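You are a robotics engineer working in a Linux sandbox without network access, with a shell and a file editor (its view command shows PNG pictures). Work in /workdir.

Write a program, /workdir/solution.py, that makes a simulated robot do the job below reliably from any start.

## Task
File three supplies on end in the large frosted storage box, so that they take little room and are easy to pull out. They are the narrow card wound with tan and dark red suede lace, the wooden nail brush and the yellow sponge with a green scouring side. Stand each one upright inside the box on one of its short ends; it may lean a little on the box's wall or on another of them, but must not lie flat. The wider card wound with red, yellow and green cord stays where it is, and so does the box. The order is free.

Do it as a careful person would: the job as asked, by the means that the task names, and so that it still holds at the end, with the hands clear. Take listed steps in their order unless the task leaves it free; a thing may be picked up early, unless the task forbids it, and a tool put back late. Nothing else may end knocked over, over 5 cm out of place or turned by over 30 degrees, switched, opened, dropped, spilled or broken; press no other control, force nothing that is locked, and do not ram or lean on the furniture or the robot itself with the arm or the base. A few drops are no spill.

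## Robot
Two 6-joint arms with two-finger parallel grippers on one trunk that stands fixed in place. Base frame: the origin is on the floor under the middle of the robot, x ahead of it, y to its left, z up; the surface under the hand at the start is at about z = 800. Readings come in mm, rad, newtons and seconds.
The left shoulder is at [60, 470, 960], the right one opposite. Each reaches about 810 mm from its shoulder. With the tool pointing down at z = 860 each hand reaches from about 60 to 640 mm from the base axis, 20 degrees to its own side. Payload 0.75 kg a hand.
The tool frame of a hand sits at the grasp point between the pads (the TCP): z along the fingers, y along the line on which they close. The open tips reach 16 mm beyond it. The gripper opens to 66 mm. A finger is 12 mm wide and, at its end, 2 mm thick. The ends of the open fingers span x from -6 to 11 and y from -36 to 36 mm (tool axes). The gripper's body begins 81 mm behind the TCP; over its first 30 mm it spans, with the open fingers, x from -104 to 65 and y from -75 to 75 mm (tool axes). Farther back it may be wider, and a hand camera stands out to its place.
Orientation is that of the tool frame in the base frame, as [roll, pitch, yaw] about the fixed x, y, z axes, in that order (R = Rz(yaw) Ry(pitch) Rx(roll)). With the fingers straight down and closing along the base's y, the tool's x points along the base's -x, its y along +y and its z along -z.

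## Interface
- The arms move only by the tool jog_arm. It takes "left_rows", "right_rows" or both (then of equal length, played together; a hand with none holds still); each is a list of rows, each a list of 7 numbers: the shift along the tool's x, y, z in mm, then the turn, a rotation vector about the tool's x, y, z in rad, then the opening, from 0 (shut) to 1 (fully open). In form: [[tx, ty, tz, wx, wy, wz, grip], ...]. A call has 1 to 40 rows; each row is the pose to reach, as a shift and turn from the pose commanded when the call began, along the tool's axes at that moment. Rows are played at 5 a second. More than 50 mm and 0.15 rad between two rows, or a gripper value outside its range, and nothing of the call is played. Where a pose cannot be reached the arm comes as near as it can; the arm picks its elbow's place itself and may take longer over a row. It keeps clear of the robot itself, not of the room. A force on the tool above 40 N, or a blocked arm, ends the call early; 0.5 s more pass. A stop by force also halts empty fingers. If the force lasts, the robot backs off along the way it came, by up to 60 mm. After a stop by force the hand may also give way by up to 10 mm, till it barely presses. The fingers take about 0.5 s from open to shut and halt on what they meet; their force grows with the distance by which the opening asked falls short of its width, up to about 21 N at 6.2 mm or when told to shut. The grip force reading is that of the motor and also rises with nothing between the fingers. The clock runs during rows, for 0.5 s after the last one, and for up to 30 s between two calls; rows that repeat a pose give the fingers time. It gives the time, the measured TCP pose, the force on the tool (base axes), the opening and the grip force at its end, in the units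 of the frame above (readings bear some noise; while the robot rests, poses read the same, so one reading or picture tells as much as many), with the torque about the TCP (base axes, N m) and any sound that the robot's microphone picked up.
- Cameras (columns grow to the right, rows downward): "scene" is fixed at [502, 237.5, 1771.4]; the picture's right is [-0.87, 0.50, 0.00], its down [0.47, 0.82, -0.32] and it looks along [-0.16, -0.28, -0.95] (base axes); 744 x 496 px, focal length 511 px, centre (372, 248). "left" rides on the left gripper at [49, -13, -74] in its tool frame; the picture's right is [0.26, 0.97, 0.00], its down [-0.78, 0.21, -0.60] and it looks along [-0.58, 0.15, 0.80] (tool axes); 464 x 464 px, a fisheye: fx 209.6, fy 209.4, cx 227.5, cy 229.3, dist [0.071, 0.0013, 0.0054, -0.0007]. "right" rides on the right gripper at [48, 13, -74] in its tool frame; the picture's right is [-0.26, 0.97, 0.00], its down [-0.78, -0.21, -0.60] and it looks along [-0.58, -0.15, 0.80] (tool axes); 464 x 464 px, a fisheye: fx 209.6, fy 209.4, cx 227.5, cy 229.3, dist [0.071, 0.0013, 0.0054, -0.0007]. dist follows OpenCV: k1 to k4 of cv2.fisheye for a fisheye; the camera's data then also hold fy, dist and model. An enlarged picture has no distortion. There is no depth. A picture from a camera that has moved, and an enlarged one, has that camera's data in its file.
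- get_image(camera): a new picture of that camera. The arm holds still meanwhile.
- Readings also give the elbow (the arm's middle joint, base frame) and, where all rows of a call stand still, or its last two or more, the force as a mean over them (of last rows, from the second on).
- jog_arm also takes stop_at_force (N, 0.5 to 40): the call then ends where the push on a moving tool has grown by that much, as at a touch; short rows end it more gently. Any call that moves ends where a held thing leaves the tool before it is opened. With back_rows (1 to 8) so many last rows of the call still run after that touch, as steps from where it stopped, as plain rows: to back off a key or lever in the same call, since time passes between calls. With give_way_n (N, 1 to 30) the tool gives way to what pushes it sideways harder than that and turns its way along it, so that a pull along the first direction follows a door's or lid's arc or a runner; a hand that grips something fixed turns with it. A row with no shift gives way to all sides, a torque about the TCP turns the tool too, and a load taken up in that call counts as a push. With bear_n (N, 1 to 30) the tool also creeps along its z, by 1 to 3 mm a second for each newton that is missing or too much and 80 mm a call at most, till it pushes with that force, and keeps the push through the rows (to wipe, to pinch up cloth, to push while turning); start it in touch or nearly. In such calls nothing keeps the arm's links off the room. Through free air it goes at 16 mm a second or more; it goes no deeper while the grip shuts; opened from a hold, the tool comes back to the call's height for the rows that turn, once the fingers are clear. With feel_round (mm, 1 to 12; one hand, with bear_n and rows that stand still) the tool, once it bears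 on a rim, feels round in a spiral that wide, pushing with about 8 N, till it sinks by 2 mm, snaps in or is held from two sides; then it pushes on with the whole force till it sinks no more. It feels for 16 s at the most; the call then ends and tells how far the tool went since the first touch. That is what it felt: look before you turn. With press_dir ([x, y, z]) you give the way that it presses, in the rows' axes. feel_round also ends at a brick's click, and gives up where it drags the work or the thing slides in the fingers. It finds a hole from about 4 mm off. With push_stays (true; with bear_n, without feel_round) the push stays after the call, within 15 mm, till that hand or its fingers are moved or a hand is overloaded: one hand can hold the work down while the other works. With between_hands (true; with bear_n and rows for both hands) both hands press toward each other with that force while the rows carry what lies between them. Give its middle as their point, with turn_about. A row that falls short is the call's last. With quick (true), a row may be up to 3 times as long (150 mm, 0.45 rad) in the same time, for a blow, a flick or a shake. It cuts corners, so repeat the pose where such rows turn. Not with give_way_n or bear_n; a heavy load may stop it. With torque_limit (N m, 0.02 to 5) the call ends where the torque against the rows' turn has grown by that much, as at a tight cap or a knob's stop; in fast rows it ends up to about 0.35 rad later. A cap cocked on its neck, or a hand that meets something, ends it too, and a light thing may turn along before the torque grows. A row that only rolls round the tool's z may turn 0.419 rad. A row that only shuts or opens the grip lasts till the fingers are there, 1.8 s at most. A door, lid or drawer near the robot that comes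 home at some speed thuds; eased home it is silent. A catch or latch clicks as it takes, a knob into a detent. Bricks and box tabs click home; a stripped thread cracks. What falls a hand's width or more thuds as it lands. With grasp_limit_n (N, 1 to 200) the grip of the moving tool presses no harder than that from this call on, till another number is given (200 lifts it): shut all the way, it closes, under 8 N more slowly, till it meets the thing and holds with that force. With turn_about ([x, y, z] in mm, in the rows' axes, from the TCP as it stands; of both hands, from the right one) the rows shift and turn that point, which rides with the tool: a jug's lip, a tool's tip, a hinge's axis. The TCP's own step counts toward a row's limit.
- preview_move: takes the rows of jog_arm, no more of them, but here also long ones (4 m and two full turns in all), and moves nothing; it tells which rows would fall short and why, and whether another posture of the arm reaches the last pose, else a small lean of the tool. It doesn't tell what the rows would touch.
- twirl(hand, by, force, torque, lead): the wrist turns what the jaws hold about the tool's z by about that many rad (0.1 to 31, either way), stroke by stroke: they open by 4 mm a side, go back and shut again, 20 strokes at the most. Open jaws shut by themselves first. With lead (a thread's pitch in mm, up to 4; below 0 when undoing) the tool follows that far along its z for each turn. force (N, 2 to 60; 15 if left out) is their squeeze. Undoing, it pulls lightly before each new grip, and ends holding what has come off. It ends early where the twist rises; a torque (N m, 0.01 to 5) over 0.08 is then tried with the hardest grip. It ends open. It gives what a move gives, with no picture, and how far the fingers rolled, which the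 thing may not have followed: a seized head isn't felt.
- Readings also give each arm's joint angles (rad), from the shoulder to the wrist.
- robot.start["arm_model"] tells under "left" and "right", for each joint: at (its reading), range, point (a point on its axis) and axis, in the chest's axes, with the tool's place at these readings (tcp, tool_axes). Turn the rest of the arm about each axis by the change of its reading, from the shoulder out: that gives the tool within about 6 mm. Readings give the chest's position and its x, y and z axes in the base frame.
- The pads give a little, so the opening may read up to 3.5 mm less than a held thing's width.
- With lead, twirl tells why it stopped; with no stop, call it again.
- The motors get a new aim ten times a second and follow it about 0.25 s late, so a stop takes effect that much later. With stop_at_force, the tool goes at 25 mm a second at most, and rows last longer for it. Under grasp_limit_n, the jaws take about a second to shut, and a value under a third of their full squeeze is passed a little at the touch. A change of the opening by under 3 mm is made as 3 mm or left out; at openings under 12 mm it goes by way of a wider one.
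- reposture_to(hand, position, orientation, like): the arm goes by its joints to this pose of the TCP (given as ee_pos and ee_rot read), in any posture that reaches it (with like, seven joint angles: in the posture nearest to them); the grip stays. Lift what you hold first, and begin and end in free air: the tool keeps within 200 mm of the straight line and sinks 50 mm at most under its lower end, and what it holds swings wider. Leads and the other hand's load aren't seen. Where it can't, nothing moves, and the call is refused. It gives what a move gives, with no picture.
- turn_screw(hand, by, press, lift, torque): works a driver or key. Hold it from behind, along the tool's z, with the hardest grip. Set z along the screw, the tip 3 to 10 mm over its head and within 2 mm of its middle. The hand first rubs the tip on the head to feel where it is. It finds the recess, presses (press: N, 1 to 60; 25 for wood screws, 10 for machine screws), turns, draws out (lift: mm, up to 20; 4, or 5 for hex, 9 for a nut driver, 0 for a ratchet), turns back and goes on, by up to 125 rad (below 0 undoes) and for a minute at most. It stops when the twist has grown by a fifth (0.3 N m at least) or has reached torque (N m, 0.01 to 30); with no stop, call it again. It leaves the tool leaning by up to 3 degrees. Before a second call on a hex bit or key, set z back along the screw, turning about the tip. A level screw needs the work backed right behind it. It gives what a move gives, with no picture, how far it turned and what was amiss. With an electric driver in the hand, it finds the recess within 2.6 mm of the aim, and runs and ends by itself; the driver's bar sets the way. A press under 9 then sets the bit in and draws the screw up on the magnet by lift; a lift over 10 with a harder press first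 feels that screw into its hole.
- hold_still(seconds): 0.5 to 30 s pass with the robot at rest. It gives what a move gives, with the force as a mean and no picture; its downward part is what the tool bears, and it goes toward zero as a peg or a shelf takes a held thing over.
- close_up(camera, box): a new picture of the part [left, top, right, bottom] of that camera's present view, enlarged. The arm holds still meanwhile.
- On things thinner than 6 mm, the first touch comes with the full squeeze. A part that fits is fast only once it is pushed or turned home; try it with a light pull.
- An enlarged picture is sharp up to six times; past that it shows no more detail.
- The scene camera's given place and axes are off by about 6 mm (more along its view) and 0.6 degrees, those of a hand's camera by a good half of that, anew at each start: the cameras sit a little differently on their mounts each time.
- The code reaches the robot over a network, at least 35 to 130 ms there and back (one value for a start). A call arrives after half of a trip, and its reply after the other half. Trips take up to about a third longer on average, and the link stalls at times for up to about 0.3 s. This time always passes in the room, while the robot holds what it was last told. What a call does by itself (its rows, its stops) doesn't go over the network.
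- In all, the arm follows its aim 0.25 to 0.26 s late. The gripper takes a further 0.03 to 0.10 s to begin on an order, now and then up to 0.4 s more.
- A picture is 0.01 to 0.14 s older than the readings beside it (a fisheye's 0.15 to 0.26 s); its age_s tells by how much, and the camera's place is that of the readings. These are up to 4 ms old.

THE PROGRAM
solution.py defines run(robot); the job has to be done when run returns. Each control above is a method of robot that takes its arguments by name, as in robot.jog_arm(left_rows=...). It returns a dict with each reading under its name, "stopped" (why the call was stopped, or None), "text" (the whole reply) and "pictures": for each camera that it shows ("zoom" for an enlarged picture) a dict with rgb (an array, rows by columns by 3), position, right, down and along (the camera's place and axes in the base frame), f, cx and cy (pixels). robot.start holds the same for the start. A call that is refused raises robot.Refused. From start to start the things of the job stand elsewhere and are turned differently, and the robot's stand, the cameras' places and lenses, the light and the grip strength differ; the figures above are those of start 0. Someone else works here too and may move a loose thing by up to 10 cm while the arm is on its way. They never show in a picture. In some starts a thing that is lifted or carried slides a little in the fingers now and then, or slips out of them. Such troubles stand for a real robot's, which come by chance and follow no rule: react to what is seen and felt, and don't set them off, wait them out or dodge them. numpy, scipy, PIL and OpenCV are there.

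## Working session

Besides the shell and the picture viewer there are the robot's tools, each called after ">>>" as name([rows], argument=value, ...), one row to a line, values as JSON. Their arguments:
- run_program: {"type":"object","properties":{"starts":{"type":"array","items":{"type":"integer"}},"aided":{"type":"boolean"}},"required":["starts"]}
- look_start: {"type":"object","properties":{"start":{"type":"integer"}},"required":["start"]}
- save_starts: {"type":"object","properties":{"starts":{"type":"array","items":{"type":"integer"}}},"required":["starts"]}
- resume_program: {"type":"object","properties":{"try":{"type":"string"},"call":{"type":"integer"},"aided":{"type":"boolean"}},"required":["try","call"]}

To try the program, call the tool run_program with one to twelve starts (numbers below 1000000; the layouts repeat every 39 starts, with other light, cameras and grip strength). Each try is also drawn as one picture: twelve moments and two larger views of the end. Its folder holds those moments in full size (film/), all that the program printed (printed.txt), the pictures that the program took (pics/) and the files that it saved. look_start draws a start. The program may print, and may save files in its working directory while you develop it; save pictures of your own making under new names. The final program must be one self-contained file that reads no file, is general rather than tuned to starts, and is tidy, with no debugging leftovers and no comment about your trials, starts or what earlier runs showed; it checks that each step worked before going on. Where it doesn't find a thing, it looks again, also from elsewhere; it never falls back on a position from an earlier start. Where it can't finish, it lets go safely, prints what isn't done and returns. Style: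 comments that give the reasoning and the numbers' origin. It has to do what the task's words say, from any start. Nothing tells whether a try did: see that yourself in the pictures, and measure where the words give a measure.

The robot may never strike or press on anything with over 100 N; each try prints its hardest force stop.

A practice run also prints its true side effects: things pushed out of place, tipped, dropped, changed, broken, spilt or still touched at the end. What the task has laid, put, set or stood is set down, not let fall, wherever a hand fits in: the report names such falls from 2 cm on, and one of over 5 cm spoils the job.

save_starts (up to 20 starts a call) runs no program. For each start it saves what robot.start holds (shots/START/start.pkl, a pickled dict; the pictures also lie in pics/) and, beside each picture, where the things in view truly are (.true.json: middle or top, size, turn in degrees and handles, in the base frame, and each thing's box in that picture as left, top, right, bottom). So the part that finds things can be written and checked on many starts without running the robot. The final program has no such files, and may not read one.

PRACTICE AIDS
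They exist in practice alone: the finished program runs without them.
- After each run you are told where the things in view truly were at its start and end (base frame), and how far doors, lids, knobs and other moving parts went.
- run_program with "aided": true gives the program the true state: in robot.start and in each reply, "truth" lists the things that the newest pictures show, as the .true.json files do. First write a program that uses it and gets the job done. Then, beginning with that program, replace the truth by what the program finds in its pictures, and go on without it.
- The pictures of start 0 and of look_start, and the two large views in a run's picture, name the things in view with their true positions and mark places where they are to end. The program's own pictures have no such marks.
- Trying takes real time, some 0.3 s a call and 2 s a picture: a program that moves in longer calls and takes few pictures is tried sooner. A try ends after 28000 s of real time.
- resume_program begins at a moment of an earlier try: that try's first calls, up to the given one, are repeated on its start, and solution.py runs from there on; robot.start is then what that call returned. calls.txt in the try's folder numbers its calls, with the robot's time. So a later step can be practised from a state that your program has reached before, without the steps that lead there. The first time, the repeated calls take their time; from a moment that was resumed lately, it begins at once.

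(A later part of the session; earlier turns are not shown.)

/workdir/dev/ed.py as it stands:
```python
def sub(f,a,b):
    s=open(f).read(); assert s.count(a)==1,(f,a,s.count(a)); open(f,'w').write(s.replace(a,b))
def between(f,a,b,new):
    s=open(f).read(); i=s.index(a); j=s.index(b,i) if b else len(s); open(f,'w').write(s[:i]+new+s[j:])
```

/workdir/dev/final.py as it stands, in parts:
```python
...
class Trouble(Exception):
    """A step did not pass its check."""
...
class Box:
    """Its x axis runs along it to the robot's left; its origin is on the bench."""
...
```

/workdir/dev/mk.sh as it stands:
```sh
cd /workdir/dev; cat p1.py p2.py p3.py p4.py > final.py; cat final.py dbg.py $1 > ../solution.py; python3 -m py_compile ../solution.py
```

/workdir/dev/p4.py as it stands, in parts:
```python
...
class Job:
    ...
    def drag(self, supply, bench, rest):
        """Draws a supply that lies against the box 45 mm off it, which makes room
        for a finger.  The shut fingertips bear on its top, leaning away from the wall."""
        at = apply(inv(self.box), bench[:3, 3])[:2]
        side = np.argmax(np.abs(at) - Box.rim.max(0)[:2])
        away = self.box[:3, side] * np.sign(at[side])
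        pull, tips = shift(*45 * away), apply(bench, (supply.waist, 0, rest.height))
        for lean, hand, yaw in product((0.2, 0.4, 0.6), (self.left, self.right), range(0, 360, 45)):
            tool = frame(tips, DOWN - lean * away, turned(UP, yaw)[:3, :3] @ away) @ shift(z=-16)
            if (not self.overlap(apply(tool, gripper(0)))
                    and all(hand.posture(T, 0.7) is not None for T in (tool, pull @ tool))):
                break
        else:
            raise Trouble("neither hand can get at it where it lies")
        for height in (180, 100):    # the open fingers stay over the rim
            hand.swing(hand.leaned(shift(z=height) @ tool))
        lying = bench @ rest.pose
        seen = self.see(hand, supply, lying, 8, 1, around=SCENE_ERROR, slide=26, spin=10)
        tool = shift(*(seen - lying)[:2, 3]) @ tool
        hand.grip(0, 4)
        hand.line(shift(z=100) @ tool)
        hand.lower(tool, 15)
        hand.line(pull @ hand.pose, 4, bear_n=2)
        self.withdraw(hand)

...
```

```bash
cd /workdir/runs; for d in 039_start100 039_start104 039_start106; do echo $d; grep -v "settle\|down \|picked\|calibrate\|lhld\|hand_over \|find_box\|locate_box\|rhld\|stand Box\|handed\|identify [A-Za-z]* 0.[0-4]\|pick [A-Za-z]* [01].[0789]" $d/out.txt | sed 's/lower \[[^]]*\]/lower/' | cut -c1-165; done
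```

```text
039_start100
    6 identify Card 0.80 rest 0 [317. 152. 800.] -107
      [26] left shut 59.3 11.3
      [40] right shut 1.3 11.8
      [47] heard: thud
DROP C[395,-116,816] y168 t0 N[295,348,817] y108 t0 S[428,328,816] top832 F[368,-167,852] y-100 t0
suede lace card: injected drop
   17 identify Card 0.72 rest 0 [ 388. -111.  800.] -99
FETCH
DRAG
suede lace card: neither hand can get at it where it lies
   20 identify Sponge 0.93 rest 0 [422. 333. 800.] 94
      [98] left shut 57.4 3.1
      [108] right shut 27.7 2.4
      [115] heard: thud
DROP C[393,-120,816] y168 t0 N[295,348,817] y108 t0 S[384,-103,839] top863 F[368,-167,852] y-100 t0
sponge: injected drop
   29 identify Sponge 0.84 rest 0 [378. -96. 800.] 72
FETCH
DRAG
   30 [139] pick Sponge 0.69 [ 5.7 -2.1 29.9] [ 2.5 -0.   1.7] [0.15, 0.27, 0.28, 0.38, 0.39, 0.4, 0.61, 0.69, 0.69]
      [140] right shut 0.0 4.9
      lower [ 1.9  1.  15.8] C[394,-120,816] y168 t0 N[295,348,817] y108 t0 S[383,-104,838] top864 F[368,-167,852] y-100 t0
drag done C[404,-117,816] y168 t0 N[295,348,817] y108 t0 S[423,-106,839] top863 F[378,-167,852] y-100 t0
fetch done C[404,-117,816] y168 t0 N[295,348,817] y108 t0 S[423,-106,839] top863 F[378,-167,852] y-100 t0
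   31 identify Brush 0.91 rest 0 [289. 353. 800.] 108
      [171] left shut 35.3 13.4
      [181] right shut 35.5 14.2
      lower [ 1.8  1.4 -1.8] C[404,-117,816] y168 t0 N[325,-288,851] y93 t83 S[423,-106,839] top863 F[378,-167,852] y-100 t0
   42 [208] inspect Box 0.60 [-7.4  0.9 -4.6] [0.9 0.7 0.5] C[404,-117,816] y168 t0 N[323,-293,850] y80 t76 S[423,-106,839] top863 F[378,-167,852] y-100 t0
   43 [208] inspect Brush 0.94 [ 1.9  4.7 -3.6] [ -7.6   3.9 -11.4] 
   59 identify Card 0.55 rest 0 [ 403. -112.  800.] -99
   62 identify Card 0.63 rest 2 [ 134. -213.  800.] 174
   69 identify Card 0.52 rest 0 [188.  16. 800.] -173
   70 identify Card 0.57 rest 0 [139. 167. 800.] -174
   71 identify Card 1.00 rest 2 [219. 654. 800.] -108
   72 identify Card 0.59 rest 2 [138. 187. 800.] 171
   80 identify Card 0.60 rest 0 [142. 379. 800.] -175
suede lace card: it is not to be seen
   102 identify Card 0.54 rest 0 [ 401. -112.  800.] -99
   104 identify Card 0.61 rest 2 [ 132. -226.  800.] 174
   110 identify Card 1.00 rest 0 [199. 676. 800.] 153
   112 identify Card 0.60 rest 2 [188.  45. 800.] 173
   114 identify Card 1.00 rest 2 [229. 687. 800.] -41
   115 identify Card 0.58 rest 2 [138. 180. 800.] 172
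   123 identify Card 0.62 rest 2 [140. 360. 800.] 171
suede lace card: it is not to be seen
   130 identify Sponge 0.68 rest 0 [ 416. -100.  800.] 77
FETCH
DRAG
sponge: neither hand can get at it where it lies
   133 identify Sponge 0.68 rest 0 [ 417. -100.  800.] 77
FETCH
DRAG
sponge: neither hand can get at it where it lies
   151 identify Card 0.54 rest 0 [ 401. -112.  800.] -99
   161 identify Card 0.59 rest 2 [188.  45. 800.] 173
   164 identify Card 0.58 rest 2 [138. 180. 800.] 171
   172 identify Card 0.60 rest 1 [142. 383. 800.] 172
suede lace card: it is not to be seen
   179 identify Sponge 0.69 rest 0 [ 417. -100.  800.] 77
FETCH
DRAG
sponge: neither hand can get at it where it lies
suede lace card: NOT DONE
sponge: NOT DONE
nail brush: stands in the box
END ['Brush']
039_start104
    5 identify Card 0.64 rest 0 [332. 100. 800.] 176
      [26] left shut 59.2 9.7
      [40] right shut 0.3 33.2
      lower [ 2.1 -0.2  1.7] C[370,-305,861] y-177 t88 N[396,209,817] y34 t0 S[378,362,816] top832 F[322,-177,852] y-86 t0
   18 [66] inspect Box 0.69 [-5.1 -3.1 -3.4] [-1.   0.8  0.2] C[374,-314,857] y-176 t79 N[396,209,817] y34 t0 S[378,362,816] top832 F[322,-177,852] y-86 t0
   19 [66] inspect Card 0.95 [ 5.2 -2.4 -2.5] [4.  6.1 0.1] 
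   20 identify Sponge 0.91 rest 0 [371. 374. 800.] 141
      [84] left shut 56.4 2.6
      [93] right shut 26.2 3.7
      [100] heard: thud
DROP C[374,-314,857] y-176 t79 N[396,209,817] y34 t0 S[267,-72,837] top869 F[322,-177,852] y-86 t0
sponge: injected drop
   33 identify Sponge 0.66 rest 1 [265. -59. 800.] 118
FETCH
DRAG
      [129] left shut 0.0 0.1
sponge: it is out of the left arm's reach
      [130] left shut 0.0 0.0
   37 identify Brush 0.69 rest 0 [394. 222. 800.] 33
   39 [155] pick Brush 0.63 [-1.8  1.2  6. ] [ 0.2 -0.8 -1.8] 
   41 [160] pick Brush 0.60 [-2.  -1.5  1.7] [ 0.2 -0.7 -1.6] 
      [162] left shut 34.0 13.0
      [171] right shut 35.4 13.0
      [178] heard: thud
DROP C[375,-314,857] y-174 t78 N[343,-36,822] y-175 t90 S[284,-79,837] top869 F[322,-177,852] y-86 t0
nail brush: injected drop
   51 identify Brush 0.69 rest 0 [280. -71. 800.] 98
nail brush: it is out of the left arm's reach
   59 identify Sponge 0.71 rest 1 [282. -67. 800.] 98
   61 [237] pick Sponge 0.50 [-3.6  3.7 -1.3] [-0.2 -1.2 -1. ] 
sponge: the left hand does not see it where it should be
   68 identify Sponge 0.71 rest 1 [282. -67. 800.] 98
   70 [269] pick Sponge 0.58 [-1.1 -0.4  1.1] [ 0.2 -2.4  0.4] 
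   71 [272] pick Sponge 0.55 [-0.4 -0.8  0.7] [-0.1 -0.2 -0.1] 
      [275] left shut 26.9 3.4
      [284] right shut 27.5 2.6
      lower [-0.7  1.5 -3.5] C[375,-314,857] y-174 t78 N[343,-36,822] y-175 t90 S[366,-257,849] top897 F[322,-177,852] y-86 t0
   79 [311] inspect Box 0.69 [-1.3 -4.  -8.4] [-2.7 -0.4  0.3] C[375,-314,857] y-174 t78 N[343,-36,822] y-175 t90 S[365,-254,851] top899 F[322,-177,852] y-86 t0
   80 [311] inspect Card 0.95 [ 0.3 -0.  -1.1] [2.3 0.4 1.3] 
   81 [311] inspect Sponge 0.85 [-0.2  4.  -0. ] [-2.4 -0.3 -2. ] 
   93 identify Brush 0.63 rest 3 [328. -28. 800.] 4
FETCH
DRAG
nail brush: neither hand can get at it where it lies
   105 identify Brush 0.51 rest 1 [ 562. -422.  800.] 89
   107 identify Brush 0.63 rest 3 [327. -28. 800.] 4
FETCH
DRAG
nail brush: neither hand can get at it where it lies
   114 identify Brush 0.50 rest 3 [317.  -3. 800.] 4
   120 identify Brush 0.51 rest 1 [ 564. -423.  800.] 89
   121 identify Brush 0.65 rest 3 [328. -28. 800.] 4
FETCH
DRAG
nail brush: neither hand can get at it where it lies
suede lace card: stands in the box
sponge: stands in the box
nail brush: NOT DONE
END ['Card', 'Sponge']
039_start106
    5 identify Card 0.73 rest 0 [433.  45. 800.] 169
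      [25] left shut 59.4 10.8
      [40] right shut 1.3 11.5
      lower [ 0.3 -1.   0.8] C[379,-424,860] y174 t88 N[310,201,817] y83 t0 S[467,332,816] top832 F[353,-289,852] y-95 t0
   18 [66] inspect Box 0.64 [-3.7 -1.8  1.3] [0.1 0.4 0.3] C[380,-433,857] y175 t79 N[310,201,817] y83 t0 S[467,332,816] top832 F[353,-289,852] y-95 t0
   19 [66] inspect Card 0.92 [ 1.4 -3.6 -2. ] [4.  4.6 0.2] 
   20 identify Sponge 0.85 rest 0 [470. 327. 800.] 78
      [81] left shut 57.1 2.9
      [90] right shut 26.7 3.1
      [97] heard: thud
DROP C[380,-433,857] y175 t79 N[310,201,817] y83 t0 S[381,-203,851] top899 F[353,-289,852] y-95 t0
sponge: injected drop
   32 identify Sponge 0.52 rest 1 [ 368. -212.  800.] 17
   35 identify Sponge 0.54 rest 1 [ 392. -205.  800.] 17
   39 identify Sponge 0.55 rest 1 [ 370. -204.  800.] 17
FETCH
DRAG
   40 [135] pick Sponge 0.52 [ 16.6 -35.  -23.6] [-0.3 -1.2 -0.1] [0.15, 0.15, 0.18, 0.23, 0.24, 0.46, 0.51, 0.52, 0.52]
sponge: the right hand does not see it where it should be
   44 identify Brush 0.89 rest 0 [311. 202. 800.] 82
      [164] left shut 35.3 13.5
      [173] right shut 35.3 12.3
      [180] heard: thud
DROP C[379,-435,857] y175 t79 N[307,-383,821] y-123 t0 S[379,-210,851] top899 F[352,-291,852] y-95 t0
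nail brush: injected drop
   64 identify Brush 0.72 rest 0 [ 309. -380.  800.] -125
FETCH
DRAG
      [219] right shut 0.0 16.9
      lower [2.3 1.4 4.1] C[379,-435,857] y175 t79 N[309,-382,821] y-123 t0 S[379,-210,851] top899 F[352,-291,852] y-95 t0
drag done C[348,-435,857] y174 t79 N[266,-376,821] y-123 t0 S[350,-210,851] top899 F[323,-289,852] y-97 t0
fetch done C[348,-435,857] y174 t79 N[266,-376,821] y-123 t0 S[350,-210,851] top899 F[323,-289,852] y-97 t0
   71 identify Sponge 0.54 rest 1 [ 359. -212.  800.] 14
   73 identify Sponge 0.54 rest 1 [ 359. -212.  800.] -166
   77 identify Sponge 0.58 rest 1 [ 338. -209.  800.] 14
FETCH
DRAG
   78 [257] pick Sponge 0.59 [ 37.4  -5.9 -16.4] [-0.2  0.8  0.6] [0.14, 0.22, 0.23, 0.35, 0.56, 0.57, 0.58, 0.59, 0.59]
      [258] right shut 0.0 0.1
      lower [  4.8   1.4 -14. ] C[347,-435,857] y174 t79 N[266,-376,821] y-123 t0 S[346,-198,839] top886 F[323,-289,852] y-97 t0
drag done C[347,-434,857] y174 t79 N[266,-376,821] y-123 t0 S[324,-171,851] top898 F[323,-289,852] y-97 t0
fetch done C[347,-434,857] y174 t79 N[266,-376,821] y-123 t0 S[324,-171,851] top898 F[323,-289,852] y-97 t0
   95 identify Sponge 0.53 rest 0 [ 321. -170.  800.] 97
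   105 identify Sponge 0.76 rest 1 [ 334. -252.  800.] 169
   108 identify Sponge 0.66 rest 0 [ 360. -291.  800.] -76
sponge: it is not to be seen
   120 identify Brush 0.84 rest 0 [ 265. -382.  800.] 58
FETCH
DRAG
nail brush: neither hand can get at it where it lies
   123 identify Brush 0.81 rest 0 [ 265. -382.  800.] 58
FETCH
DRAG
nail brush: neither hand can get at it where it lies
   147 identify Sponge 0.80 rest 0 [ 332. -271.  800.] 164
   151 identify Sponge 0.86 rest 1 [ 335. -259.  800.] 171
sponge: it is not to be seen
   166 identify Brush 0.77 rest 0 [ 265. -382.  800.] 58
FETCH
DRAG
nail brush: neither hand can get at it where it lies
suede lace card: stands in the box
sponge: NOT DONE
nail brush: NOT DONE
END ['Card']
```

```bash
cd /workdir/dev
cat > x8.py <<'EOF'
from ed import *
sub('p4.py', '''        side = np.argmax(np.abs(at) - Box.rim.max(0)[:2])
        away''', '''        outside = np.abs(at) - Box.rim.max(0)[:2]
        if outside.max() < 0:    # dragging it there would take the box along
            raise Trouble("it lies in the box where the open fingers do not fit")
        side = outside.argmax()
        away''')
EOF
python3 x8.py; sh mk.sh; awk 'length > 110 {print FILENAME": "FNR": "length}' p?.py; cp final.py ../solution.py; cp final.py final_v2.py; sed -n '/def fetch/,/def pick/p' final.py
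```

```text
    def fetch(self, supply, bench, rest):
        """Moves a supply that lies too far off or too near a wall for a grasp fit to hand
        over.  Either hand takes it, leaning more, and lays it where the left one has it easy."""
        ways = [way for hand in (self.left, self.right)
                for way in self.grasps(hand, supply, bench, rest, range(-32, 25, 4), range(-9, 10, 3))[:1]]
        # The bench's front edge is nowhere nearer to the box's middle than half the box's width.
        spots = sorted((spot for spot in spot_bare(next(self.views())) if spot[0, 3] > self.box[0, 3] - 50),
                       key=lambda spot: apart(spot, bench)[0])
        outline, points = apply(rest.pose, np.vstack(supply.solids)), gripper(rest.opening)
        for (_, hand, flip, grasp), spot, yaw in product(ways, spots, (0, 60, -60, 120, -120, 180)):
            place = spot @ pose(bench[:3, :3], 0) @ turned(UP, yaw)
            tool = place @ flip @ grasp
            if (not self.overlap(np.vstack([apply(place, outline), apply(tool, points)]))
                    and hand.posture(tool, 0.7) is not None
                    and any(way[0] < 5 for way in self.grasps(self.left, supply, place, rest, [0], [0]))):
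                self.pick(supply, bench, rest, hand, flip, grasp)
                # The hand found it that far from where the scene camera put it, and so it is with the spot.
                self.refuge[hand] = shift(*(self.refuge[hand] - bench @ flip @ grasp)[:3, 3]) @ tool
                self.set_down(hand)
                self.withdraw(hand)
                self.box_by_hand = None    # the hand has been levelled anew
                return
        self.drag(supply, bench, rest)

    def drag(self, supply, bench, rest):
        """Draws a supply that lies against the box 45 mm off it, which makes room
        for a finger.  The shut fingertips bear on its top, leaning away from the wall."""
        at = apply(inv(self.box), bench[:3, 3])[:2]
        outside = np.abs(at) - Box.rim.max(0)[:2]
        if outside.max() < 0:    # dragging it there would take the box along
            raise Trouble("it lies in the box where the open fingers do not fit")
        side = outside.argmax()
        away = self.box[:3, side] * np.sign(at[side])
        pull, tips = shift(*45 * away), apply(bench, (supply.waist, 0, rest.height))
        for lean, hand, yaw in product((0.2, 0.4, 0.6), (self.left, self.right), range(0, 360, 45)):
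            tool = frame(tips, DOWN - lean * away, turned(UP, yaw)[:3, :3] @ away) @ shift(z=-16)
            if (not self.overlap(apply(tool, gripper(0)))
                    and all(hand.posture(T, 0.7) is not None for T in (tool, pull @ tool))):
                break
        else:
            raise Trouble("neither hand can get at it where it lies")
        for height in (180, 100):    # the open fingers stay over the rim
            hand.swing(hand.leaned(shift(z=height) @ tool))
        lying = bench @ rest.pose
        seen = self.see(hand, supply, lying, 8, 1, around=SCENE_ERROR, slide=26, spin=10)
        tool = shift(*(seen - lying)[:2, 3]) @ tool
        hand.grip(0, 4)
        hand.line(shift(z=100) @ tool)
        hand.lower(tool, 15)
        hand.line(pull @ hand.pose, 4, bear_n=2)
        self.withdraw(hand)

    def pick(self, supply, bench, rest, hand, flip, grasp):
```

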